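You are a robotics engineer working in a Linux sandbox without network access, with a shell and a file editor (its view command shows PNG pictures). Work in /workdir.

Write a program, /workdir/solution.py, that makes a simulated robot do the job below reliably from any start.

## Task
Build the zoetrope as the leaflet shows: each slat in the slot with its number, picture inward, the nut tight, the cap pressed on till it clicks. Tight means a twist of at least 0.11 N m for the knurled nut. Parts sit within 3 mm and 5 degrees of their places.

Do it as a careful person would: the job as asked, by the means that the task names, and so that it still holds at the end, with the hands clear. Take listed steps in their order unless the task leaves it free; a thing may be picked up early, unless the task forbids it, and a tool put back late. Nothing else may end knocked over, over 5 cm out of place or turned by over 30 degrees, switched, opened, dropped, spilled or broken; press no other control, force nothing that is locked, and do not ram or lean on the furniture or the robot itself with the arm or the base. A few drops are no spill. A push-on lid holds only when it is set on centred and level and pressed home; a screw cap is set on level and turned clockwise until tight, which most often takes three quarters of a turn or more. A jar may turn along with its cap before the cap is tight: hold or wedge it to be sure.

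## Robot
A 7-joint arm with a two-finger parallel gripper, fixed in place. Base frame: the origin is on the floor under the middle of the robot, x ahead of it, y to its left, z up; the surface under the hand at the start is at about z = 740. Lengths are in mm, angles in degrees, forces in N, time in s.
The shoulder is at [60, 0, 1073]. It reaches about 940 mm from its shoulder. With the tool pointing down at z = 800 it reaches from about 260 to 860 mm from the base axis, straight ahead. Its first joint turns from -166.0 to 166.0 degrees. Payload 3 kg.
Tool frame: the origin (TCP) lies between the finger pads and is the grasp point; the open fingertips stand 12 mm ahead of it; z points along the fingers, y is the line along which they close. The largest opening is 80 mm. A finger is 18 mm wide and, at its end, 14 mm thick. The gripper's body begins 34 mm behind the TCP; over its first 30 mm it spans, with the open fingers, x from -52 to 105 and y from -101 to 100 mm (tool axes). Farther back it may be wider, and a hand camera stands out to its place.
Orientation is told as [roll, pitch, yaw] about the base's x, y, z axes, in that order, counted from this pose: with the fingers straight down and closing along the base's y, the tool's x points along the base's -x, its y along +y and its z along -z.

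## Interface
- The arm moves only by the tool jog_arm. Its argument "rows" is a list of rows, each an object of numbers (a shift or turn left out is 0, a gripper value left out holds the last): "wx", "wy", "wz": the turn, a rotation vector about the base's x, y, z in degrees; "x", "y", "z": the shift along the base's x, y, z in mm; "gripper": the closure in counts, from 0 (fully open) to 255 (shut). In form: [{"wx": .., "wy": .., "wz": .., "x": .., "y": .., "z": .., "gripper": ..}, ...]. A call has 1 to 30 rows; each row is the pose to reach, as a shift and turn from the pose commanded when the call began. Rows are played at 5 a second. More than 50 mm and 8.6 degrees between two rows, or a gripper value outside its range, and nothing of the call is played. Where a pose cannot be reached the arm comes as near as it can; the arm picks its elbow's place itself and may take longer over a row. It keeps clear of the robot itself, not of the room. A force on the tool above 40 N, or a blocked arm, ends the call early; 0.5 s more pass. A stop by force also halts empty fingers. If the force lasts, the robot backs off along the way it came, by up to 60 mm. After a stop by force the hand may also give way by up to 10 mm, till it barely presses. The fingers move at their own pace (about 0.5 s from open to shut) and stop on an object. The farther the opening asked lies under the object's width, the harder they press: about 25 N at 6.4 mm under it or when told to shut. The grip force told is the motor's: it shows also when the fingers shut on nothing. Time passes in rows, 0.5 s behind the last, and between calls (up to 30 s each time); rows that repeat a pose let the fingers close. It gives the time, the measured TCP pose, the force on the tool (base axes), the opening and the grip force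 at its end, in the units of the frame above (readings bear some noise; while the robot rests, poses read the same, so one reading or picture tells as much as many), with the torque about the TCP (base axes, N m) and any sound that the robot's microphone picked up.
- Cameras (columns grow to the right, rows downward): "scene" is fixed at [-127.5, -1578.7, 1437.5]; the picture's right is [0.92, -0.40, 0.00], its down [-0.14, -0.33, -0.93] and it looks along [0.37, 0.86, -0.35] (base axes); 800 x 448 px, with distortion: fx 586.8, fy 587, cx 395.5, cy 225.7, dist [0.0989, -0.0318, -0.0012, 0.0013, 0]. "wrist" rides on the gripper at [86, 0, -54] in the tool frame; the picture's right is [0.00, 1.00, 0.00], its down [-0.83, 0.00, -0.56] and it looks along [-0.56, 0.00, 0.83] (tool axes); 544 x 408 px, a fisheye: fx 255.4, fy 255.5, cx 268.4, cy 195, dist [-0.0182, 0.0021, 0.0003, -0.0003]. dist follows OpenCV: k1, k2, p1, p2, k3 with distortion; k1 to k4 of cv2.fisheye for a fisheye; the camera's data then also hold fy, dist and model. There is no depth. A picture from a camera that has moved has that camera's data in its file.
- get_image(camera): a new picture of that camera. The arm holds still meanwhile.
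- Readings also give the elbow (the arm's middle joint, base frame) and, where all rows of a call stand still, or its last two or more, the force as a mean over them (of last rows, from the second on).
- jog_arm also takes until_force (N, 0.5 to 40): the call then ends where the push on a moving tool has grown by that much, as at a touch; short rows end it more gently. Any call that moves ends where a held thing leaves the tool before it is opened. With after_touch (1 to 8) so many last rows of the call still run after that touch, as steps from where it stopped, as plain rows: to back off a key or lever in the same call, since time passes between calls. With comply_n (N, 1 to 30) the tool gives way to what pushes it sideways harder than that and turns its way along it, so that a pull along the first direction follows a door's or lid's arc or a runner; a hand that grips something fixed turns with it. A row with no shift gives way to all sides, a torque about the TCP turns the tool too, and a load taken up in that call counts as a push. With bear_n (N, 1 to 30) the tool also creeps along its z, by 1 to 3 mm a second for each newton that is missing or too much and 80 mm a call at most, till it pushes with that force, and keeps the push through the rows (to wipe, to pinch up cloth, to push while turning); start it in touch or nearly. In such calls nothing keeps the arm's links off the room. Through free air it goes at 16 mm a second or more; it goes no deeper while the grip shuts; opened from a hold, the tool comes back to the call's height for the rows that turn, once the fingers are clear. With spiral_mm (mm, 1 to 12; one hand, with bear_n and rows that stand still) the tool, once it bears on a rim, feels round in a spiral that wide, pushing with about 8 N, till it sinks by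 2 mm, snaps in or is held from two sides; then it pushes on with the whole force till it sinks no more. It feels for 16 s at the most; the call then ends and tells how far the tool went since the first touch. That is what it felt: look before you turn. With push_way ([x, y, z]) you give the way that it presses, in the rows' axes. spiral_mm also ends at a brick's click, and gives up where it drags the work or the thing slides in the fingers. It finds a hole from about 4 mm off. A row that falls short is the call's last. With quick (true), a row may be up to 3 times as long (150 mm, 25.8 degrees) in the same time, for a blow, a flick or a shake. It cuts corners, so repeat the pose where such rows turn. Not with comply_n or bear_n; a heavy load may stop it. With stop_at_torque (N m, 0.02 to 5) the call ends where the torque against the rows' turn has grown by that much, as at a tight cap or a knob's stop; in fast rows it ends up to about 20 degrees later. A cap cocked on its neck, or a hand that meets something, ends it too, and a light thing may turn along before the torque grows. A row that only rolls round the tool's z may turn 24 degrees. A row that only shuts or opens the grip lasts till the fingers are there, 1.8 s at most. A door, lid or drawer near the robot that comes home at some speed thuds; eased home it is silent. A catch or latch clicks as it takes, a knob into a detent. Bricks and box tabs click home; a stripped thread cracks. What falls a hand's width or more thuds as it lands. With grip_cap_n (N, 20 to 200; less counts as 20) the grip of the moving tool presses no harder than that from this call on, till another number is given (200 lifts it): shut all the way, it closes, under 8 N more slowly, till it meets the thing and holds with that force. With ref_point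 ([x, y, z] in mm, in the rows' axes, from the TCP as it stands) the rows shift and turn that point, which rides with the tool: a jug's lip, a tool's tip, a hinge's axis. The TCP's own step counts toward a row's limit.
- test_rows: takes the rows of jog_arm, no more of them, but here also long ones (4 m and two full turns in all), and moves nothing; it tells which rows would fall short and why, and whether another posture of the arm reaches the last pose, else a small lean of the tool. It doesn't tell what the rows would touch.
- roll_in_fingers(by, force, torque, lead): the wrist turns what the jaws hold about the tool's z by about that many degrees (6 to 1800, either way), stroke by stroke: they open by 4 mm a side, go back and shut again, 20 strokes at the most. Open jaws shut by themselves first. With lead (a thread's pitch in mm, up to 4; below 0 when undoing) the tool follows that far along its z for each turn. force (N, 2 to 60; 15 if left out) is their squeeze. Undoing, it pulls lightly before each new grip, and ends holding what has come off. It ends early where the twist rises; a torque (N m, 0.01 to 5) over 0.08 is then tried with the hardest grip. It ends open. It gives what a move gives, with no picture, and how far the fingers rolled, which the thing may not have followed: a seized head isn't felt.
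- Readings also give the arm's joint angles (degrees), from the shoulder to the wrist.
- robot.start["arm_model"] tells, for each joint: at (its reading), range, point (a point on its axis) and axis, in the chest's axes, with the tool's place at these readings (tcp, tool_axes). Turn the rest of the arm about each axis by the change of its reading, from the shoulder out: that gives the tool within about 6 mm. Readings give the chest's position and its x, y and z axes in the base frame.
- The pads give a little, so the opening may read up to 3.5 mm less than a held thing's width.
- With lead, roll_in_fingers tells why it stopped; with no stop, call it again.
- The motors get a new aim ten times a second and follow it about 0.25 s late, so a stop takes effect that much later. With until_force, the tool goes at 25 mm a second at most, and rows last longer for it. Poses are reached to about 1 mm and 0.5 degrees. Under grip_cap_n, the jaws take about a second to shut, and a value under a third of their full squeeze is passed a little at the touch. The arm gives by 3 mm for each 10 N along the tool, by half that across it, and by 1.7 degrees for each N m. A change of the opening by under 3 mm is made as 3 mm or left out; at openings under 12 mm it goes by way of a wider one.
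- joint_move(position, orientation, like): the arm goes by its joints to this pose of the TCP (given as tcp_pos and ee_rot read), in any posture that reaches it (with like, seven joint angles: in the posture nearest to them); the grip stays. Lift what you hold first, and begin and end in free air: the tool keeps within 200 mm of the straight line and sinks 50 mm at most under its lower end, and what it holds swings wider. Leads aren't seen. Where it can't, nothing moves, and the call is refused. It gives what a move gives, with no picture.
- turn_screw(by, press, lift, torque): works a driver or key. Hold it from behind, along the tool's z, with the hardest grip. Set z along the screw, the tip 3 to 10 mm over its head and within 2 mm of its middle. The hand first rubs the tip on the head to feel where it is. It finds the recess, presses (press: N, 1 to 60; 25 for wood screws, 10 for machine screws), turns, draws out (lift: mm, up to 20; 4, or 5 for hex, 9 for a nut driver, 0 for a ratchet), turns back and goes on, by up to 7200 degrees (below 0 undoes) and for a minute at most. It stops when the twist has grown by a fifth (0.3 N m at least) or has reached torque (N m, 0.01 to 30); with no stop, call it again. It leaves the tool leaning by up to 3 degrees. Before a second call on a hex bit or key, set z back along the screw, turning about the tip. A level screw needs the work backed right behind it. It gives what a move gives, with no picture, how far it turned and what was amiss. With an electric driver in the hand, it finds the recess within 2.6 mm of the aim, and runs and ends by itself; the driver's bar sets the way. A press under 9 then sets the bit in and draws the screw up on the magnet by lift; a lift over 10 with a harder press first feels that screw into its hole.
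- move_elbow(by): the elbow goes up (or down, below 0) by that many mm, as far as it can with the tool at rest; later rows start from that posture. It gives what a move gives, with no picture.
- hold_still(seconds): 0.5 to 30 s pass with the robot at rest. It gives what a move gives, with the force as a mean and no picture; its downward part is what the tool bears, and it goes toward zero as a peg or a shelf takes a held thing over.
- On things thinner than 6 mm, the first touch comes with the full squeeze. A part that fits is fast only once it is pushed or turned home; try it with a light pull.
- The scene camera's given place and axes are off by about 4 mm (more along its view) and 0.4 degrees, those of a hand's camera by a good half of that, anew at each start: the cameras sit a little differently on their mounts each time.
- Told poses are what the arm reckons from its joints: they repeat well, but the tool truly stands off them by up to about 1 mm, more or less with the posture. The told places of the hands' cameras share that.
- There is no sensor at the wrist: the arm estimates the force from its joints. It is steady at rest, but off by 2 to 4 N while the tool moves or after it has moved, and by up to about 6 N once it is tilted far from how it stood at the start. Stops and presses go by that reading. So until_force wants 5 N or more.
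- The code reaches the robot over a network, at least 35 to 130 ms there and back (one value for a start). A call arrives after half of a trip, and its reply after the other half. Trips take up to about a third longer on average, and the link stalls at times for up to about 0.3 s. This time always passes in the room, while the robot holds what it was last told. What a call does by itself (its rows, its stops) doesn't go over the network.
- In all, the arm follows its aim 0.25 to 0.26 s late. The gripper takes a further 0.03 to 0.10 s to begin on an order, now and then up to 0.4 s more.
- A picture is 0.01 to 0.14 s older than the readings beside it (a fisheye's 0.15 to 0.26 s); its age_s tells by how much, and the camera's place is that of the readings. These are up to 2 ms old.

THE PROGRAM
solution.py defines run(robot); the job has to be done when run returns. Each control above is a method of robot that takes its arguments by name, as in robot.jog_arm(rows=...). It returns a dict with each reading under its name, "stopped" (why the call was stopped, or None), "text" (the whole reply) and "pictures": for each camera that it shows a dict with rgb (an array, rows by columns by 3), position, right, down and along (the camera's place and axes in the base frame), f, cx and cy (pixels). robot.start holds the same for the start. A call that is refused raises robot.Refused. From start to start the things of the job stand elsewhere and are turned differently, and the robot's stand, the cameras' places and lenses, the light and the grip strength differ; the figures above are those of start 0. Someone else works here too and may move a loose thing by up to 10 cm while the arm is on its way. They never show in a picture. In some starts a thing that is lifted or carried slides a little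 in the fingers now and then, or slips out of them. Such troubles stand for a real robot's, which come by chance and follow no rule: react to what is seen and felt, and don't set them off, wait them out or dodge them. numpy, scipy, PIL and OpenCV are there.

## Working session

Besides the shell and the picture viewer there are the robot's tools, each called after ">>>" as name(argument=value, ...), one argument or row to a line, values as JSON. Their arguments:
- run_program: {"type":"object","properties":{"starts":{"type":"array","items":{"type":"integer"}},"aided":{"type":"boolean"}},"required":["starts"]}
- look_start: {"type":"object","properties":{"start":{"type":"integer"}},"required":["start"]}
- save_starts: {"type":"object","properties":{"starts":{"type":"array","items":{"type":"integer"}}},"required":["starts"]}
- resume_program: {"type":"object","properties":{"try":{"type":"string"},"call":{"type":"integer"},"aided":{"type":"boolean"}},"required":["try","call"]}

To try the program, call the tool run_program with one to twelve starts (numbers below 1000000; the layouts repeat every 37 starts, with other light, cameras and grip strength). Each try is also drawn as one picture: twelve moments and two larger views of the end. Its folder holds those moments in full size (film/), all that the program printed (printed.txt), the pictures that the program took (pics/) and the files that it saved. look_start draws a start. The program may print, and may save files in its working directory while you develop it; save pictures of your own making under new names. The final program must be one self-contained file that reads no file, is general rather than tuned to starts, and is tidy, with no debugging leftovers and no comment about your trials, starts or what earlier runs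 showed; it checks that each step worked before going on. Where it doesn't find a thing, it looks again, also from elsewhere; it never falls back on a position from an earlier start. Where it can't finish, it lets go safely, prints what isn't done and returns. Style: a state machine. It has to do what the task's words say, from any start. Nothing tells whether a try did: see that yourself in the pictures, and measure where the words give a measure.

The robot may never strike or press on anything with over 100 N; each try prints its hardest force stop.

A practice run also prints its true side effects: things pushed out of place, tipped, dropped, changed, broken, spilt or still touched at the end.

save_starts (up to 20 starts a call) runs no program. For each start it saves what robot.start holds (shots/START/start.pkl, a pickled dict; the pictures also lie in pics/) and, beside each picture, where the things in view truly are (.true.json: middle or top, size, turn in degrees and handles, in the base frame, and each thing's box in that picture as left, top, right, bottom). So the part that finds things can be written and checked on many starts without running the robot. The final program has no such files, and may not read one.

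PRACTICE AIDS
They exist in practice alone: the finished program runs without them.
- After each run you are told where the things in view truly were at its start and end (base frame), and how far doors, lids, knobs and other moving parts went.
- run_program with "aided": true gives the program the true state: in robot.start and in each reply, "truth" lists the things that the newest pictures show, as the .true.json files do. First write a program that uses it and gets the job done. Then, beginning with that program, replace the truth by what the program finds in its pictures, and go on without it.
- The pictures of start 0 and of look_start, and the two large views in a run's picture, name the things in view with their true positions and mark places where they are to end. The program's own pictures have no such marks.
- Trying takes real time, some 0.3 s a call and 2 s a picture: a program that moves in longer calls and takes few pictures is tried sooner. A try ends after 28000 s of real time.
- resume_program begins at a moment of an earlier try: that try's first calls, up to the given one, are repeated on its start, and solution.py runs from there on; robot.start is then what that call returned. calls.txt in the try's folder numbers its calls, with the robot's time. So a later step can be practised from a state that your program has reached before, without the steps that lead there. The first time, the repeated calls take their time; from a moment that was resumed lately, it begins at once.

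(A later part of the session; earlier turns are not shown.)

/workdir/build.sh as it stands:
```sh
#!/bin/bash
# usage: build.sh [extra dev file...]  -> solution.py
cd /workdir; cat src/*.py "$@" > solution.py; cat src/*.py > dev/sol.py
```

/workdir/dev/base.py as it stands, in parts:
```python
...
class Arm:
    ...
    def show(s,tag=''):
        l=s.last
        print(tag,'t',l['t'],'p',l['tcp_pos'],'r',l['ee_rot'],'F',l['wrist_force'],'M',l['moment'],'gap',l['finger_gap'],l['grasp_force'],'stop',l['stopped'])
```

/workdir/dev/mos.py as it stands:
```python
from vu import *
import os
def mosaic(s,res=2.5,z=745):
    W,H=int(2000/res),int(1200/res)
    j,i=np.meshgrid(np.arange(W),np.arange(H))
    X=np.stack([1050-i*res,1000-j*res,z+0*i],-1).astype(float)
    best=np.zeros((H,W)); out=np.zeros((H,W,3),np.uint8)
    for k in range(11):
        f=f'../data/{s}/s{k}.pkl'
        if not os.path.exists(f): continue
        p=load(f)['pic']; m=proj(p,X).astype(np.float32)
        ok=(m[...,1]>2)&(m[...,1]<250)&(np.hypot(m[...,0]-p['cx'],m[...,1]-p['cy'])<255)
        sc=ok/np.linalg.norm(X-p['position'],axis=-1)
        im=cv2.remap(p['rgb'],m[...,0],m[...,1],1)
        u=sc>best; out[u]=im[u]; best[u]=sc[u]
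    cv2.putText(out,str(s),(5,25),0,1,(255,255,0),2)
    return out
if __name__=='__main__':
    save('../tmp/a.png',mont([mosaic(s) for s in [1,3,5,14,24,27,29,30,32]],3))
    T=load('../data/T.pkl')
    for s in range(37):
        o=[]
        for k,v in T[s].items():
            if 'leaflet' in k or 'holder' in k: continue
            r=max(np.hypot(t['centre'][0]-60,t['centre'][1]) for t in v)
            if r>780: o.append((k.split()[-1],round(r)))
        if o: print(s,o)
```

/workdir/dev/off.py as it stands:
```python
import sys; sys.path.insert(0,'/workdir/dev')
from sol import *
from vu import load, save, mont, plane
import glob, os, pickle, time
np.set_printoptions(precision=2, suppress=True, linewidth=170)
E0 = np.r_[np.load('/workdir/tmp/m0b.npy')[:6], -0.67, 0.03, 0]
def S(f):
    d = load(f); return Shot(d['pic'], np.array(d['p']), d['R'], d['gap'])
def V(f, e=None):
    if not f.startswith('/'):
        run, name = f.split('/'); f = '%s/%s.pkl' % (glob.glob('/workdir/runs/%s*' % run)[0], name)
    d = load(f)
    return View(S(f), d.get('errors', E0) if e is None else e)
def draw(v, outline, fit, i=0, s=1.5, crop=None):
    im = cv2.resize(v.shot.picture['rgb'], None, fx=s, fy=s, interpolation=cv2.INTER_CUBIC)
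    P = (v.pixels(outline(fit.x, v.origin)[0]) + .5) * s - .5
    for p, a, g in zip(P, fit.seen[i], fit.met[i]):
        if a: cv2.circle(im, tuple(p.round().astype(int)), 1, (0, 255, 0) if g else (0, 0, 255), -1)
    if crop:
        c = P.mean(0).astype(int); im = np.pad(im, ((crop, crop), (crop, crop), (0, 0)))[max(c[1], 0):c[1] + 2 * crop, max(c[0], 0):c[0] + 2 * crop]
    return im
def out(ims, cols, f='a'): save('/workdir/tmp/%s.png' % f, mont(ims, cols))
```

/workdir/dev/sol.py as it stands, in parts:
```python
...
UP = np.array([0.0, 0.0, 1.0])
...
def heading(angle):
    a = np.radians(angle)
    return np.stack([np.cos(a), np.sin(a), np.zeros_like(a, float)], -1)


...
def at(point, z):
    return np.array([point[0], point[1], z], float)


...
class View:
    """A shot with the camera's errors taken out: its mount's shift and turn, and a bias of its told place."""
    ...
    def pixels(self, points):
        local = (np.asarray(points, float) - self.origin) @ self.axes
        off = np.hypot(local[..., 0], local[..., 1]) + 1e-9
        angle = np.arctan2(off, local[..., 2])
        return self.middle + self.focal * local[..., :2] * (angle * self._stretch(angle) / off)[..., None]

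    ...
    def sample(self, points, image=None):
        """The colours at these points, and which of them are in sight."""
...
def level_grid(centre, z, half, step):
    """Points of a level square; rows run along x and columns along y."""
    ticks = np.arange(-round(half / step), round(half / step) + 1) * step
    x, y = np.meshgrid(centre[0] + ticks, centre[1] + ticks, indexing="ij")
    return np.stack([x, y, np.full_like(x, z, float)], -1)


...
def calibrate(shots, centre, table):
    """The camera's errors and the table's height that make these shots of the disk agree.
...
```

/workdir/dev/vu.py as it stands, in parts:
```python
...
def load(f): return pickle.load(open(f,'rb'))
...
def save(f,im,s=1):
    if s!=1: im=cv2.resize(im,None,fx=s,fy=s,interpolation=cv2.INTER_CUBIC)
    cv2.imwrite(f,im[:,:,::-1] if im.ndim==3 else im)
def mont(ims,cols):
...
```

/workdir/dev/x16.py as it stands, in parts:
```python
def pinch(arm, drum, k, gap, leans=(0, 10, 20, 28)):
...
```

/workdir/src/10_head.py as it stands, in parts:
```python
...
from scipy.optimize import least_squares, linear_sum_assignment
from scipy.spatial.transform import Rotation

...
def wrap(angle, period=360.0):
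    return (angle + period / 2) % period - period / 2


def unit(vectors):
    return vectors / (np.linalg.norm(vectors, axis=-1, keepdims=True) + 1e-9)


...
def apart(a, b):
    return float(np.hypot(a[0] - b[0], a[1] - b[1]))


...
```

>>> resume_program(
  try="030_start0",
  call=560,
  aided=true,
)

```text
start 0: the program ran to its end; ended at 1151 s after 204 calls; force stops 0; side effects: none; picture: runs/032_start0/film.png
truly, at the start (base frame, mm): iron foot middle [463.0, 12.0, 809.0], turned 15.0 degrees; wooden column middle [498.0, 369.0, 758.0], turned -89.0 degrees; thrust bearing middle [677.0, 202.0, 745.0], turned 76.0 degrees; slotted drum disk middle [396.0, 229.0, 757.0], turned -88.0 degrees; nylon collar middle [635.0, -464.0, 744.0], turned -85.0 degrees; picture slat middle [554.0, -214.0, 794.0], turned -84.0 degrees; picture slat middle [565.0, 363.0, 794.0], turned -90.0 degrees; picture slat middle [564.0, -317.0, 794.0], turned -84.0 degrees; picture slat middle [565.0, 259.0, 794.0], turned -90.0 degrees; picture slat middle [565.0, 155.0, 794.0], turned -90.0 degrees; picture slat middle [575.0, -421.0, 794.0], turned -84.0 degrees; picture slat middle [565.0, 415.0, 794.0], turned -90.0 degrees; picture slat middle [559.0, -266.0, 794.0], turned -84.0 degrees; picture slat middle [565.0, 207.0, 794.0], turned -90.0 degrees; picture slat middle [570.0, -369.0, 794.0], turned -84.0 degrees; picture slat middle [565.0, 311.0, 794.0], turned -90.0 degrees
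truly, at the end (base frame, mm): iron foot middle [462.0, 13.0, 809.0], turned 15.0 degrees; wooden column middle [462.0, 13.0, 780.0], turned -174.0 degrees; slotted drum disk middle [462.0, 13.0, 825.0], turned 86.0 degrees; picture slat middle [374.0, 19.0, 862.0], turned 86.0 degrees; picture slat middle [389.0, 62.0, 862.0], turned 56.0 degrees; picture slat middle [564.0, -318.0, 794.0], turned -84.0 degrees; picture slat middle [498.0, -179.0, 748.0], turned 6.0 degrees; picture slat middle [511.0, 86.0, 862.0], turned -34.0 degrees; picture slat middle [540.0, 52.0, 862.0], turned -63.0 degrees; picture slat middle [550.0, 7.0, 862.0], turned -94.0 degrees; picture slat middle [535.0, -36.0, 862.0], turned -124.0 degrees; picture slat middle [501.0, -66.0, 862.0], turned -153.0 degrees; picture slat middle [456.0, -75.0, 862.0], turned 176.0 degrees; picture slat middle [413.0, -60.0, 862.0], turned 146.0 degrees; picture slat middle [383.0, -26.0, 862.0], turned 116.0 degrees; rim hoop middle [383.0, -223.0, 747.0], turned -6.0 degrees
a0 [462.08  13.01 813.7  176.41] [ 4.01 -4.     nan   nan  0.25  0.    4.38  4.25 -0.25 -0.5  -0.5  -4.75]
       1:91/4 2:85/4 5:88/0 6:88/0 7:91/4 8:91/4 9:88/0 10:88/0 11:89/0 12:85/4 [0]
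pinched 1 lean 10 8.1 0.17364817766693036
pinched 2 lean 0 6.0 0.0
pinched 7 lean 0 6.0 0.0
pinched 8 lean 0 6.0 0.0
pinched 12 lean 0 6.0 0.0
a1 [462.21  13.26 813.69 176.35] [ 4.14  0.25   nan   nan  0.   -0.25  0.01 -3.75 -0.25 -1.   -0.75 -0.75]
       1:91/4 2:88/0 5:88/0 6:88/0 7:88/0 8:85/4 9:88/0 10:88/0 11:88/0 12:88/0 [0]
pinched 1 lean 10 8.1 0.17364817766693033
pinched 8 lean 0 6.0 0.0
a2 [462.09  12.99 813.69 176.43] [-0.62  0.     nan   nan  0.25  0.    0.    0.   -0.5  -1.   -1.   -0.75]
       1:87/0 2:88/0 5:88/0 6:88/0 7:88/0 8:88/0 9:88/0 10:88/0 11:88/0 12:88/0 [0]
nudged 1 1 lean 0
nudged 2 1 lean 0
nudged 7 -1 lean 0
nudged 8 1 lean 0
nudged 12 -1 lean 15
nudged 10 1 lean 0
a0 [462.07  12.86 813.69 176.4 ] [ 4.13  4.25   nan   nan  0.25  0.   -3.62  4.   -0.5   3.25 -1.25 -4.75]
       1:91/4 2:92/4 5:88/0 6:88/0 7:85/4 8:91/4 9:88/0 10:91/4 11:88/0 12:85/4 [0]
pinched 1 lean 10 4.7 0.17364817766693033
pinched 2 lean 0 3.9 0.0
pinched 7 lean 0 3.9 0.0
pinched 8 lean 0 3.9 0.0
pinched 10 lean 0 3.9 0.0
pinched 12 lean 0 3.9 0.0
a1 [462.09  12.99 813.68 176.31] [ 0.12 -0.25   nan   nan  0.25  0.    0.25 -0.25 -0.5   3.25 -1.   -4.75]
       1:88/0 2:88/0 5:88/0 6:87/0 7:88/0 8:88/0 9:88/0 10:91/4 11:88/0 12:85/4 [0]
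pinched 10 lean 0 3.9 0.0
pinched 12 lean 0 3.9 0.0
a2 [461.98  12.99 813.68 176.29] [ 0.13  0.     nan   nan  0.25  0.25  0.38  0.   -0.25 -1.25 -1.   -1.  ]
       1:88/0 2:88/0 5:88/0 6:87/0 7:88/0 8:88/0 9:88/0 10:88/0 11:88/0 12:88/0 [0]
[{'name': 'picture slat', 'centre': [498.0, -179.0, 748.0], 'size': [41.0, 5.0, 96.0], 'yaw': 6.0, 'tilt': 90, 'foot_top_z': [740.0, 755.0]}, {'name': 'rim hoop', 'centre': [383.0, -223.0, 747.0], 'size': [200.0, 200.0, 14.0], 'yaw': -6.0, 'tilt': 0, 'foot_top_z': [740.0, 754.0]}]
```

```bash
cd /workdir
cd dev; cat > t3.py <<'EOF'
from off import *
T = load('../data/T.pkl')
for s in range(37):
    t = T[s]
    def g(n):
        k = [k for k in t if n in k]
        return t[k[0]] if k else []
    L = g('leaflet'); H = g('holder'); F = g('foot')
    f = lambda o: '(%4d,%4d|%4d)' % (o['centre'][0], o['centre'][1], o['yaw'])
    print(s, 'L', [f(o) for o in L][:1], 'H', [f(o) for o in H], 'F', [f(o) for o in F][:1], len(g('slat')), [k.split()[-1] for k in t if not any(n in k for n in ('leaflet', 'holder', 'foot', 'slat'))])
EOF
python3 t3.py; python3 -c "
from mos import *
save('../tmp/a.png',mont([mosaic(s,3) for s in [1,2,3,9,14,19,21,24,29,32,35,36]],3))"
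```

```text
0 L [] H [] F ['( 463,  12|  15)'] 11 ['column', 'bearing', 'disk', 'collar']
1 L [] H [] F ['( 521, 531| -23)'] 12 ['column', 'bearing', 'disk', 'collar', 'hoop']
2 L ['( 779, 132|-102)'] H ['( 583, 319| -93)'] F ['( 480,  50| -90)'] 12 ['column', 'bearing', 'disk', 'hoop', 'collar', 'nut']
3 L [] H [] F ['( 353, 324| -40)'] 12 ['column', 'bearing', 'disk', 'hoop', 'collar']
4 L [] H [] F ['( 178, 470|-151)'] 11 ['column', 'bearing', 'disk', 'collar']
5 L [] H [] F ['( 357, 440|  38)'] 12 ['column', 'disk', 'hoop', 'collar', 'bearing']
6 L [] H [] F ['( 458, 329| -72)'] 11 ['column', 'bearing', 'disk', 'collar']
7 L [] H [] F ['( 562, 465| -42)'] 12 ['column', 'disk', 'hoop', 'collar', 'bearing']
8 L [] H ['( 183, 674| -51)'] F ['( 376, 419| 114)'] 12 ['bearing', 'disk', 'hoop', 'column', 'collar', 'nut']
9 L [] H [] F ['( 436, 422| -51)'] 12 ['column', 'bearing', 'disk', 'collar']
10 L [] H [] F ['( 295, 403| -26)'] 12 ['column', 'bearing', 'disk', 'collar', 'hoop']
11 L [] H [] F ['( 459, 259| -55)'] 12 ['column', 'bearing', 'disk', 'collar']
12 L [] H [] F ['( 375, 322|  73)'] 12 ['column', 'bearing', 'disk', 'collar']
13 L [] H ['( 290, 615| -39)'] F ['( 455, 307| 147)'] 12 ['column', 'bearing', 'disk', 'hoop', 'collar', 'nut', 'cap']
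14 L [] H ['( 263, 702| -34)'] F ['( 409, 448| 141)'] 12 ['column', 'bearing', 'disk', 'collar', 'hoop', 'cap']
15 L [] H [] F ['( 524, -27| 171)'] 12 ['column', 'bearing', 'disk', 'collar']
16 L [] H [] F ['( 375, -71|-120)'] 12 ['column', 'bearing', 'disk', 'collar']
17 L [] H ['( 565, 111| -80)'] F ['( 477,-155| -97)'] 12 ['column', 'bearing', 'disk', 'hoop', 'collar', 'nut', 'cap']
18 L [] H [] F ['( 406, 477| -58)'] 12 ['column', 'disk', 'hoop', 'collar', 'bearing']
19 L [] H [] F ['( 392, 350| -91)'] 12 ['column', 'bearing', 'disk', 'collar']
20 L [] H [] F ['( 414, 378| 141)'] 12 ['column', 'bearing', 'disk', 'collar']
21 L [] H [] F ['( 268,-390|-129)'] 12 ['column', 'bearing', 'disk', 'collar']
22 L [] H [] F ['( 364, 430| -61)'] 12 ['column', 'bearing', 'disk', 'collar']
23 L [] H [] F ['( 493, -27|-172)'] 12 ['column', 'bearing', 'disk', 'collar', 'hoop']
24 L [] H [] F ['( 644,-103|  83)'] 12 ['column', 'bearing', 'disk', 'collar']
25 L [] H [] F ['( 271, 264|  26)'] 12 ['column', 'bearing', 'disk', 'collar']
26 L [] H [] F ['( 388, 279|-177)'] 12 ['column', 'bearing', 'disk', 'collar']
27 L [] H [] F ['( 335, 355|-147)'] 11 ['column', 'bearing', 'disk', 'collar']
28 L [] H [] F ['( 400,-101| -98)'] 12 ['column', 'bearing', 'disk', 'collar', 'hoop']
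29 L [] H [] F ['( 351, 417|  51)'] 12 ['column', 'bearing', 'disk', 'collar', 'hoop']
30 L [] H [] F ['( 365, 269| -33)'] 12 ['column', 'disk', 'hoop', 'bearing', 'collar']
31 L [] H [] F ['( 405, 267|  24)'] 12 ['column', 'bearing', 'disk', 'collar']
32 L [] H [] F ['( 527, 321| -19)'] 11 ['column', 'bearing', 'disk', 'collar']
33 L [] H [] F ['( 358, 325|  54)'] 12 ['column', 'disk', 'hoop', 'collar', 'bearing']
34 L [] H [] F ['( 424, 433| -99)'] 12 ['column', 'disk', 'collar', 'hoop', 'bearing']
35 L [] H [] F ['( 521, 319|-162)'] 11 ['column', 'bearing', 'disk', 'collar']
36 L [] H [] F ['( 289,-294| -42)'] 12 ['column', 'disk', 'hoop', 'bearing', 'collar']
```

View /workdir/tmp/a.png

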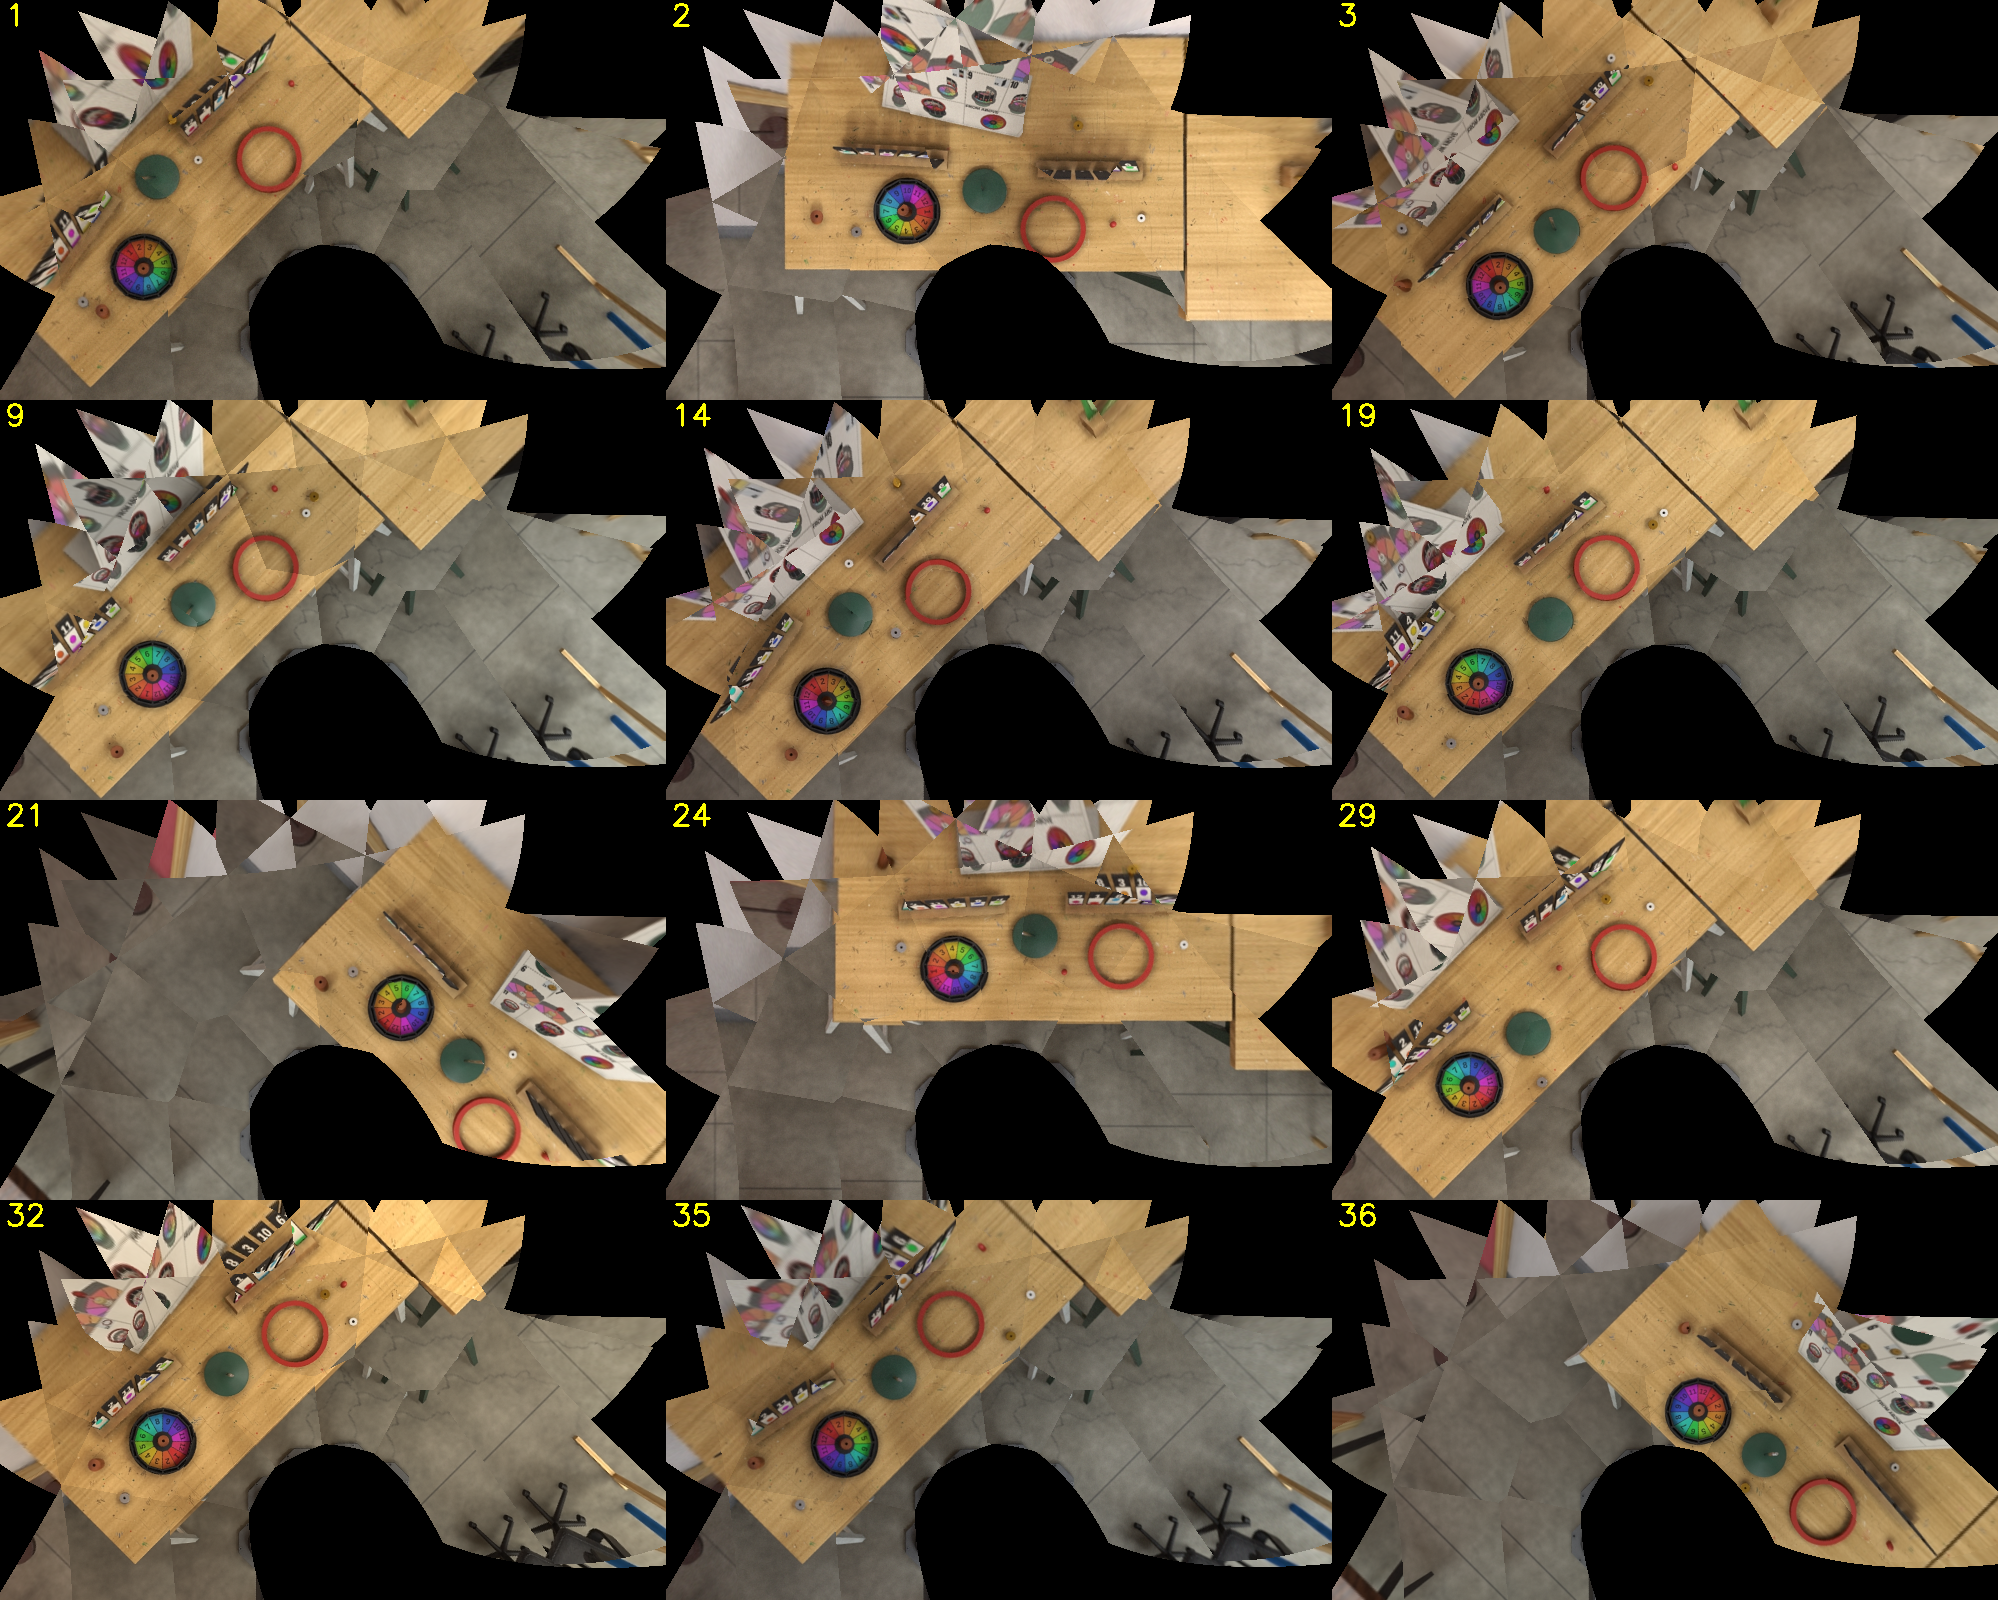

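```bash
cd /workdir/dev && cat >> off.py <<'EOF'
T = load('/workdir/data/T.pkl')
def true(s, n):
    k = [k for k in T[s] if n in k]
    return T[s][k[0]] if k else []
def cal(s):
    f = '/workdir/data/%d/cal.pkl' % s
    if not os.path.exists(f):
        fs = sorted(glob.glob('/workdir/data/%d/c?.pkl' % s))
        if len(fs) < 6: return np.zeros(9), 740.0
        e, t, r = calibrate([S(x) for x in fs], np.array(true(s, 'disk')[0]['centre']), 740.0)
        print('cal', s, e, t, r)
        pickle.dump((e, t), open(f, 'wb'))
    return load(f)
def surv(s):
    e, t = cal(s)
    return [View(S(f), e) for f in ['/workdir/data/%d/s%d.pkl' % (s, k) for k in range(11)] if os.path.exists(f)], t
EOF
cat > t3.py <<'EOF'
from off import *
for s in range(37): cal(s)
vs, t = surv(2)
L = true(2, 'leaflet')[0]; print(L)
c = np.array(L['centre']); u = heading(L['yaw']); n = heading(L['yaw'] + 90)
ims = []
for v in [vs[i] for i in (1, 2, 3, 6, 7, 8)]:
    im = v.shot.picture['rgb'].copy()
    for a, b in [((-210, -96, 0), (210, -96, 0)), ((-210, -96, 0), (-210, 38, 265)), ((210, -96, 0), (210, 38, 265)), ((-210, 38, 265), (210, 38, 265)), ((-210, -96, 0), (-210, 96, 0)), ((210, -96, 0), (210, 96, 0))]:
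        P = np.linspace(a, b, 40); P = at(c, 740) + P[:, :1] * u + P[:, 1:2] * n + P[:, 2:] * UP
        for p in v.pixels(P): cv2.circle(im, tuple(p.round().astype(int)), 1, (0, 0, 255), -1)
    ims.append(im)
out(ims, 3)
EOF
python3 t3.py
```

```text
cal 0 [ 2.1  -0.4  -1.98 -0.27 -0.08  0.03 -0.72 -0.02  0.  ] 739.2225788710725 0.12337726363153934
cal 1 [-0.92 -1.03  1.69 -0.33  0.06 -0.09  0.49  0.56  0.  ] 739.253983754113 0.16311806362602965
cal 2 [ 0.26  0.46  3.14 -0.06  0.44  0.02  0.19 -0.64  0.  ] 739.4642735206231 0.1897160112068832
cal 3 [ 1.01 -3.55 -3.4   0.1   0.1   0.04 -0.82 -0.22  0.  ] 739.5483779924893 0.14866189637314164
cal 5 [ 0.08  0.15 -0.58 -0.1   0.05  0.1  -0.59  0.46  0.  ] 739.3462273731643 0.15837365215098487
cal 8 [-1.01  0.77  0.34 -0.09  0.24 -0.19 -0.28 -0.65  0.  ] 739.1174102817965 0.18356401609617023
cal 9 [ 1.62  0.42 -1.1  -0.12  0.02 -0.08 -0.3   0.52  0.  ] 739.9387945432833 0.2308658401111643
cal 10 [-0.02 -0.89  5.72 -0.45  0.17  0.3   0.57 -0.15  0.  ] 740.0268322833635 0.22773755601083678
cal 11 [ 1.4   1.35 -1.52 -0.13  0.08  0.26 -0.03 -0.57  0.  ] 739.3429228230613 0.1917526959261977
cal 12 [ 2.12 -0.55  1.68 -0.29 -0.05  0.07 -0.54  0.05  0.  ] 738.8198926578173 0.16597549994787641
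cal 13 [ 3.13 -2.04  0.66  0.11 -0.04  0.22  0.58 -0.42  0.  ] 739.0943752633005 0.24676297614331588
cal 14 [-1.39 -0.96  2.76 -0.06  0.05 -0.07  0.57 -0.43  0.  ] 739.1698857994601 0.17264160520721816
cal 15 [ 0.84  0.06  3.36 -0.18  0.48 -0.09 -0.31 -0.47  0.  ] 738.7404766784961 0.1485907291067292
cal 16 [-0.85 -0.07 -1.95 -0.15  0.09 -0.05  0.56  0.41  0.  ] 739.4960216005115 0.17691694579497153
cal 17 [ 0.21 -0.76 -5.19 -0.19  0.19  0.29  0.62  0.45  0.  ] 739.6238510139963 0.17114612761857018
cal 18 [-1.06  1.34  2.63 -0.11  0.17 -0.08  0.08  0.73  0.  ] 739.6417420806432 0.17256017677368618
cal 19 [ 2.11 -0.84 -0.34 -0.16  0.12  0.07 -0.71 -0.58  0.  ] 739.1461932182225 0.1545896191716878
cal 20 [ 0.58  0.41  1.6  -0.15 -0.13  0.42  0.31  0.61  0.  ] 739.347653982515 0.1843449681164202
cal 21 [-1.79  1.02 -0.48 -0.16 -0.15  0.09  0.22  0.51  0.  ] 739.4334917656475 0.14506121888314283
cal 22 [ 0.47  1.28  0.88 -0.08 -0.01 -0.   -0.44 -0.67  0.  ] 739.2448128141461 0.28434822745646215
cal 23 [ 1.15  0.32  2.43  0.16  0.37 -0.12 -0.18  0.64  0.  ] 739.5043513525277 0.18467775559406618
cal 24 [-0.64  0.45 -3.93 -0.14  0.57 -0.74  0.09 -0.7   0.  ] 739.4620365758008 0.19480361075201813
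cal 26 [-3.87  0.34 -1.39  0.06  0.43 -0.23  0.57 -0.81  0.  ] 739.0459921945644 0.1734558636169936
cal 27 [ 2.82  0.1   2.53 -0.29  0.05  0.37 -0.39 -0.58  0.  ] 740.384259264298 0.1322573457931071
cal 28 [ 0.14  0.91  1.58 -0.12  0.15  0.14  0.74  0.24  0.  ] 738.5391162277798 0.2318855706339633
cal 29 [ 2.21  2.39  5.03  0.03 -0.12  0.12 -0.76 -0.32  0.  ] 739.5078845928037 0.17525693538118503
cal 30 [ 2.35 -0.72  0.46  0.1   0.14 -0.37 -0.74  0.46  0.  ] 738.6870066382819 0.14419688395219055
cal 31 [-1.32  1.4  -4.82  0.06  0.2  -0.3  -0.52  0.72  0.  ] 739.7439384375095 0.19422886162226405
cal 32 [-0.74  0.17 -1.27  0.25  0.36 -0.47 -0.28 -0.8   0.  ] 739.4748404234093 0.23087546790986835
cal 33 [ 0.18 -1.3  -4.48 -0.   -0.06 -0.27  0.1  -0.6   0.  ] 739.0145344318757 0.1891861989112158
cal 34 [-0.79 -0.42 -3.25 -0.06  0.39 -0.05 -0.81  0.06  0.  ] 739.4618775042994 0.2873051408535048
cal 35 [ 0.42  0.95  2.14 -0.16 -0.1   0.57  0.38  0.84  0.  ] 738.9952337969537 0.18423308959984297
cal 36 [ 1.49 -0.53 -0.55 -0.23  0.01 -0.05 -0.78  0.1   0.  ] 738.9940041359685 0.21735570282055505
{'name': 'zoetrope leaflet', 'centre': [779.0, 132.0, 873.0], 'size': [420.0, 193.0, 265.0], 'yaw': -102.0, 'tilt': 0, 'foot_top_z': [740.0, 1005.0]}
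```

View /workdir/tmp/a.png

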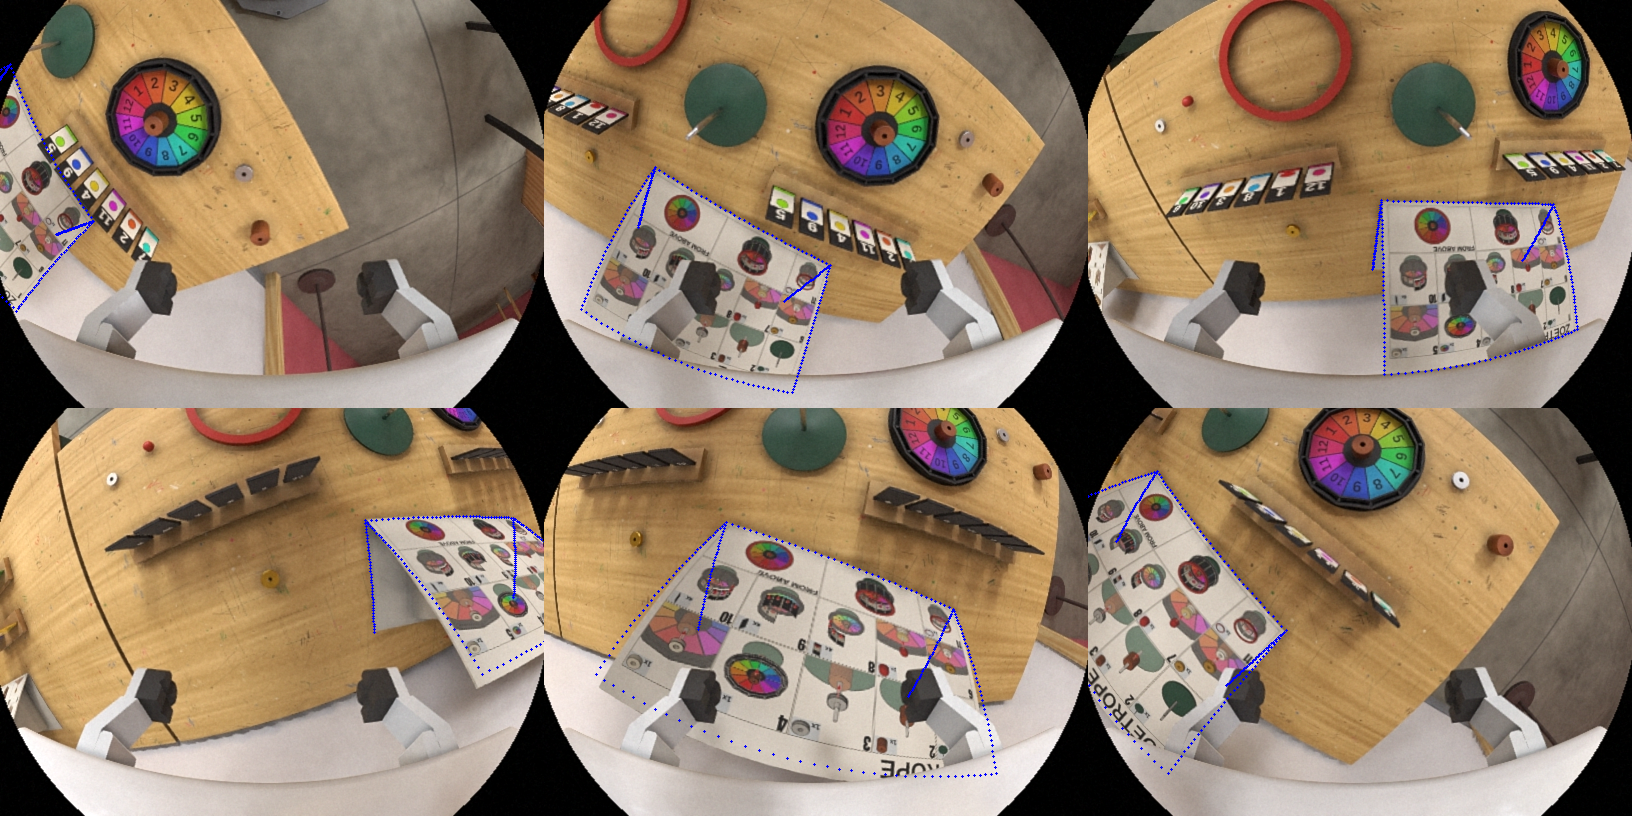

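```bash
cd /workdir/dev && cat > t3.py <<'EOF'
from off import *
import collections
acc = collections.defaultdict(list)
def chroma(c):
    l = np.log(c + 4); return np.stack([l[..., 0] - l[..., 1], l[..., 1] - l[..., 2], l[..., 1]], -1)
W = []
for s in range(37):
    vs, t = surv(s)
    disk = np.array(true(s, 'disk')[0]['centre'])
    ring = at(disk, t) + np.array([115, 125, 135])[:, None, None] * heading(np.arange(0, 360, 5.))
    cs = [v.sample(ring) for v in vs]
    wood = np.median(np.concatenate([chroma(c[ok]) for c, ok in cs]), 0); W.append(wood)
    for name, r, z in [('column', 11, 36), ('bearing', 10, 10), ('collar', 8, 9), ('nut', 9, 14), ('cap', 3, 16), ('hoop', 91, 14), ('foot', 40, 15)]:
        for o in true(s, name)[:1]:
            for v in vs:
                P = (at(o['centre'], t + z) + r * heading(np.arange(0, 360, 20.)))[None]
                c, ok = v.sample(P)
                d = at(o['centre'], t) - v.origin
                if ok.mean() < .9 or np.hypot(d[0], d[1]) > 1.1 * -d[2]: continue
                c2, ok2 = v.sample((at(o['centre'], t) + (r + 35) * heading(np.arange(0, 360, 10.)))[None])
                loc = np.median(chroma(c2[0]), 0)
                m = np.median(chroma(c[ok]), 0)
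                acc[name].append(np.r_[m[:2] - wood[:2], m[2] - loc[2]]); acc['wood'].append(np.r_[loc[:2] - wood[:2], 0])
print(np.percentile(W, [0, 10, 50, 90, 100], axis=0))
for k, a in acc.items(): print(k, len(a), '\n', np.percentile(a, [2, 10, 50, 90, 98], axis=0).T)
import matplotlib
EOF
python3 t3.py 2>&1 | grep -v Trace
```

```text
[[0.18 0.38 4.66]
 [0.2  0.42 4.81]
 [0.23 0.46 4.94]
 [0.26 0.5  5.05]
 [0.3  0.52 5.15]]
column 119 
 [[ 0.21  0.26  0.29  0.32  0.33]
 [-0.19 -0.12 -0.09 -0.04 -0.02]
 [-0.65 -0.61 -0.55 -0.45 -0.35]]
wood 684 
 [[-0.04 -0.03 -0.01  0.01  0.02]
 [-0.06 -0.03 -0.    0.02  0.03]
 [ 0.    0.    0.    0.    0.  ]]
bearing 132 
 [[-0.21 -0.18 -0.16 -0.07 -0.02]
 [-0.44 -0.43 -0.4  -0.33 -0.29]
 [-0.24 -0.18 -0.05  0.15  0.27]]
collar 156 
 [[-0.22 -0.2  -0.19 -0.17 -0.15]
 [-0.41 -0.4  -0.39 -0.37 -0.32]
 [ 0.01  0.12  0.29  0.35  0.4 ]]
foot 179 
 [[-0.57 -0.56 -0.53 -0.49 -0.48]
 [-0.29 -0.28 -0.26 -0.25 -0.25]
 [-0.43 -0.4  -0.36 -0.29 -0.24]]
hoop 69 
 [[ 0.6   0.72  0.78  0.86  0.89]
 [-0.37 -0.35 -0.32 -0.29 -0.21]
 [-0.95 -0.92 -0.84 -0.76 -0.69]]
nut 18 
 [[ 0.02  0.04  0.07  0.1   0.1 ]
 [ 0.39  0.49  0.58  0.67  0.69]
 [-0.51 -0.47 -0.31 -0.01  0.01]]
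cap 11 
 [[ 0.35  0.47  0.66  0.78  0.79]
 [-0.31 -0.29 -0.25 -0.15 -0.12]
 [-1.04 -1.   -0.87 -0.65 -0.55]]
  File "/workdir/dev/t3.py", line 26, in <module>
    import matplotlib
ModuleNotFoundError: No module named 'matplotlib'
```

```bash
cd /workdir && cat > src/60_survey.py <<'EOF'
# ---------------------------------------------------------------- finding things

TINTS = {"wood": (0.0, 0.0), "brown": (0.29, -0.09), "grey": (-0.18, -0.40), "green": (-0.53, -0.26),
         "red": (0.70, -0.28), "brass": (0.07, 0.55)}


def tone_of(colours):
    """Red over green, green over blue, and brightness, all as logarithms."""
    r, g, b = np.moveaxis(np.log(colours + 4), -1, 0)
    return np.stack([r - g, g - b, g], -1)


def wood_tone(views, centre, table):
    ring = at(centre, table) + np.array([115, 125, 135])[:, None, None] * heading(np.arange(0, 360, 5.0))
    return np.median(np.concatenate([tone_of(c[shown]) for c, shown in (view.sample(ring) for view in views)]), 0)


def likeness(tone, tint):
    """How much a tone, told against the bench's wood, looks like a tint and like no other."""
    near = {name: np.exp(-((tone[..., 0] - a) ** 2 + (tone[..., 1] - b) ** 2) / (0.008 + 0.09 * (a * a + b * b)))
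            for name, (a, b) in TINTS.items()}
    return near[tint] / (sum(near.values()) + 0.03)


def ring_mean(image, step, inner, outer, twist=0):
    """The mean over a ring round each point, optionally unwinding a phase that goes round with it."""
    x, y = np.mgrid[-int(outer / step):int(outer / step) + 1, -int(outer / step):int(outer / step) + 1] * step
    kernel = ((np.hypot(x, y) >= inner) & (np.hypot(x, y) <= outer)).astype(float)
    if twist:
        return fftconvolve(image, kernel * np.exp(1j * twist * np.arctan2(-y, -x)) / kernel.sum(), "same")
    return cv2.filter2D(image.astype(np.float32), -1, kernel / kernel.sum())


class Plan:
    """What several views show on one level of a square of the bench."""

    def __init__(self, views, centre, z, half, step, wood=np.zeros(3)):
        self.grid, self.step = level_grid(centre, z, half, step), step
        self.colours, self.weights = [], []
        for view in views:
            colours, shown = view.sample(self.grid)
            steep = unit(view.origin - self.grid)[..., 2]
            self.colours.append(colours)
            self.weights.append((shown * np.clip(steep - 0.4, 0, 1) ** 2).astype(np.float32))
        self.wood = wood.astype(np.float32)

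    def mean(self, measure):
        """The views' weighted mean of a measure of colour."""
        return sum(w * measure(c) for c, w in zip(self.colours, self.weights)) / (sum(self.weights) + 0.01)

    def tint(self, name):
        return self.mean(lambda colours: likeness(tone_of(colours) - self.wood, name))

    def peaks(self, score, least, spacing, most=6):
        """The best places of a score, with their scores."""
        score, found = score.copy(), []
        while len(found) < most and score.max() > least:
            place = self.grid[np.unravel_index(score.argmax(), score.shape)]
            found.append((place, float(score.max())))
            score[np.hypot(*(self.grid - place)[..., :2].T).T < spacing] = -1
        return found


def rainbow(colours):
    return (colours @ np.exp(2j * np.pi * np.arange(3) / 3)) / (colours.sum(-1) + 20)


def spot_disk(plan):
    """The disk's middle and the heading of slot 1, by its ring of hues; None if it does not show."""
    swirl = ring_mean(plan.mean(rainbow), plan.step, 28, 78, twist=1)
    index = np.unravel_index(abs(swirl).argmax(), swirl.shape)
    return np.r_[plan.grid[index], np.degrees(np.angle(swirl[index])), abs(swirl[index])]


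def spot_round(plan, tint, inner, outer):
    """Places where a ring or disc of this tint stands out from what is round it."""
    alike = plan.tint(tint)
    score = ring_mean(alike, plan.step, inner, 0.9 * outer) - ring_mean(alike, plan.step, outer + 6, outer + 18)
    return plan.peaks(score, 0.15, max(outer, 25))


EOF
sed -i 's/^from scipy.spatial.transform import Rotation/from scipy.signal import fftconvolve\nfrom scipy.spatial.transform import Rotation/' src/10_head.py; ./build.sh; cd dev; cat > t3.py <<'EOF'
from off import *
for s in range(37):
    vs, t = surv(s); t0 = time.time()
    plan = Plan(vs, (200, 0), t + 10, 900, 3.0)
    d = spot_disk(plan)
    plan.wood = wood_tone(vs, d, t).astype(np.float32)
    line = '%d disk %d %.2f a%d|' % (s, apart(d, true(s, 'disk')[0]['centre']), d[4], wrap(d[3] - true(s, 'disk')[0]['yaw']))
    for name, tint, a, b in [('foot', 'green', 0, 67), ('hoop', 'red', 85, 108), ('column', 'brown', 0, 18), ('bearing', 'grey', 4, 15), ('collar', 'grey', 4, 12), ('nut', 'brass', 3, 14), ('cap', 'red', 0, 9)]:
        P = spot_round(plan, tint, a, b)
        tr = true(s, name)
        line += ' %s ' % name + ','.join(('*' if tr and apart(p, tr[0]['centre']) < 15 else '') + '%d' % (100 * v) for p, v in P[:4])
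    print(line, '%.1fs' % (time.time() - t0))
EOF
python3 t3.py
```

```text
0 disk 2 0.29 a76| foot *92,21 hoop 94 column 61,*55,30,28 bearing *90,76,55,53 collar 88,*80,63,61 nut 88,48,42,34 cap 83,70,70,70 4.2s
1 disk 2 0.30 a76| foot *91,15 hoop *95 column 63,*56,42,23 bearing *89,81,53,50 collar *91,89,63,60 nut 67,45,45,44 cap 90,71,71,70 4.2s
2 disk 2 0.29 a76| foot *91 hoop *87 column *56,56,40,23 bearing *90,79,56,54 collar *91,90,66,64 nut *89,45,43,37 cap 88,74,74,70 3.6s
3 disk 2 0.30 a76| foot *92,19,16 hoop *94 column 57,*50,37,28 bearing *83,72,54,49 collar 83,*80,63,60 nut 84,61,44,39 cap 90,70,70,70 4.0s
4 disk 0 0.28 a77| foot *92 hoop 95 column 59,55,*51,44 bearing *93,84,55,53 collar 93,*92,66,66 nut 83,51,47,36 cap 90,72,71,71 3.8s
5 disk 2 0.29 a77| foot *92,21 hoop *94 column *63,60,48,29 bearing *81,79,57,48 collar *89,81,62,62 nut 87,49,49,44 cap 80,71,71,70 4.6s
6 disk 5 0.29 a77| foot *92,20,15 hoop 94 column 62,*61,40,*34 bearing *85,84,52,51 collar *91,86,67,65 nut 89,51,43,37 cap 90,71,71,70 3.8s
7 disk 7 0.29 a77| foot *91,19 hoop *93 column 57,55,*37,32 bearing 82,*52,51,51 collar *91,65,64,61 nut 88,51,38,37 cap 89,70,70,70 3.8s
8 disk 1 0.29 a77| foot *92,43,16 hoop *93 column *56,53,34,24 bearing *87,79,54,53 collar 88,*88,63,62 nut *84,63,49,46 cap 88,68,68,68 4.5s
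9 disk 3 0.29 a76| foot *91,19 hoop 95 column 68,*64,21,20 bearing *92,84,63,49 collar *92,91,63,63 nut 84,48,45,43 cap 90,70,70,70 4.0s
10 disk 3 0.30 a76| foot *91,17,17,15 hoop *93 column *64,59,44,31 bearing *90,81,53,47 collar 90,*90,58,58 nut 86,49,49,49 cap 76,70,69,69 4.3s
11 disk 3 0.29 a76| foot *91,23 hoop 94 column 61,*57,25,17 bearing *93,78,61,54 collar 91,*90,67,62 nut 87,47,45,31 cap 89,70,69,69 4.4s
12 disk 2 0.29 a76| foot *92,21 hoop 95 column *55,53,35,32 bearing *92,79,59,48 collar 91,*90,62,62 nut 86,57,45,43 cap 91,71,70,70 3.9s
13 disk 2 0.29 a76| foot *91,16 hoop *94 column 64,*59,21,20 bearing *91,80,55,49 collar *91,91,64,63 nut *88,52,46,44 cap *91,70,70,70 3.7s
14 disk 3 0.29 a76| foot *92,41,21 hoop *95 column *63,57,35,29 bearing *93,79,52,51 collar 91,*90,63,63 nut 83,63,53,43 cap *93,70,70,70 3.9s
15 disk 2 0.29 a76| foot *92 hoop 94 column 71,*59,35,26 bearing *92,74,54,52 collar 90,*85,64,63 nut 76,49,43,42 cap 77,71,70,70 4.2s
16 disk 1 0.29 a76| foot *91,28 hoop 91 column 70,*57,44,36 bearing *90,82,54,54 collar 90,*87,67,64 nut 79,47,43,41 cap 86,70,70,70 4.4s
17 disk 1 0.30 a76| foot *92,17 hoop *94 column 74,*54,28,27 bearing *91,87,54,53 collar *89,89,65,64 nut *86,53,43,43 cap *80,71,71,70 4.2s
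18 disk 2 0.29 a76| foot *91,35,21 hoop *94 column *66,65,47,31 bearing *80,77,50,50 collar *90,80,64,63 nut 89,52,49,44 cap 87,71,70,69 3.6s
19 disk 3 0.29 a76| foot *92,17 hoop 95 column 66,*56,50,29 bearing *91,76,50,50 collar 91,*89,61,61 nut 87,45,42,39 cap 86,71,70,70 4.1s
20 disk 2 0.30 a76| foot *91,16 hoop 92 column 64,*58,20,19 bearing *92,81,49,45 collar 91,*91,59,58 nut 84,48,47,42 cap 83,68,68,68 3.9s
21 disk 1 0.29 a77| foot *90,23 hoop 88 column 61,*51,49,48 bearing *91,84,52,52 collar *91,90,65,64 nut 49,46,34,15 cap 75,68,67,66 4.0s
22 disk 3 0.29 a76| foot *91,22 hoop 94 column *63,51,25,19 bearing *91,81,52,46 collar *92,91,60,60 nut 86,49,45,45 cap 83,71,70,70 3.7s
23 disk 2 0.29 a77| foot *91,29 hoop *94 column *56,53,34,28 bearing *91,79,51,50 collar *91,91,63,61 nut 84,55,46,40 cap 85,70,70,70 3.8s
24 disk 1 0.29 a76| foot *90,18 hoop 92 column 58,49,44,42 bearing *88,81,47,47 collar *90,89,58,58 nut 85,44,44,42 cap 77,69,69,67 4.1s
25 disk 4 0.29 a76| foot *91 hoop 94 column 64,62,46,28 bearing *87,85,59,52 collar *91,85,64,62 nut 88,52,47,44 cap 84,70,69,69 3.6s
26 disk 2 0.29 a77| foot *91,30 hoop 93 column 59,*56,36,33 bearing *90,80,54,54 collar 91,*90,69,65 nut 88,52,46,45 cap 82,69,69,68 3.8s
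27 disk 1 0.29 a77| foot *92,21 hoop 94 column *67,63,25,18 bearing *90,79,50,49 collar *90,88,62,61 nut 73,49,46,46 cap 84,70,69,69 4.4s
28 disk 0 0.29 a75| foot *91 hoop *94 column 69,*48,42,36 bearing *92,77,62,56 collar 91,*90,66,64 nut 75,45,41,40 cap 91,71,70,70 4.1s
29 disk 4 0.29 a76| foot *91,20 hoop *94 column 64,54,46,18 bearing *81,81,51,49 collar *90,83,62,61 nut 86,47,45,43 cap 86,69,69,69 3.5s
30 disk 3 0.29 a76| foot *92,17 hoop *93 column *59,55,42,21 bearing *89,81,57,54 collar *88,87,67,65 nut 88,49,47,44 cap 84,70,70,69 4.2s
31 disk 2 0.29 a77| foot *90,15 hoop 94 column *64,62,37,28 bearing *89,84,53,52 collar *90,90,67,64 nut 86,52,47,34 cap 81,71,70,70 4.2s
32 disk 1 0.29 a76| foot *92,18 hoop 93 column 58,*55,34,31 bearing *90,75,50,49 collar 91,*88,60,60 nut 84,44,42,33 cap 83,69,69,68 4.2s
33 disk 2 0.30 a76| foot *92,45,20 hoop *94 column *60,59,34,26 bearing *84,83,55,50 collar *91,83,61,61 nut 87,64,55,46 cap 89,71,70,70 4.2s
34 disk 3 0.30 a76| foot *92,23 hoop *94 column 59,*58,27,25 bearing 79,*70,54,48 collar *91,71,60,59 nut 85,48,46,42 cap 81,70,70,69 3.7s
35 disk 2 0.30 a76| foot *92,18,15 hoop 92 column 61,*59,36,30 bearing *90,83,46,46 collar 90,*89,58,58 nut 86,46,46,44 cap 84,68,68,68 3.7s
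36 disk 2 0.29 a76| foot *92 hoop *90 column 69,*56,44,42 bearing *90,71,50,49 collar 89,*77,64,63 nut 87,49,46,40 cap 76,69,69,68 4.0s
```

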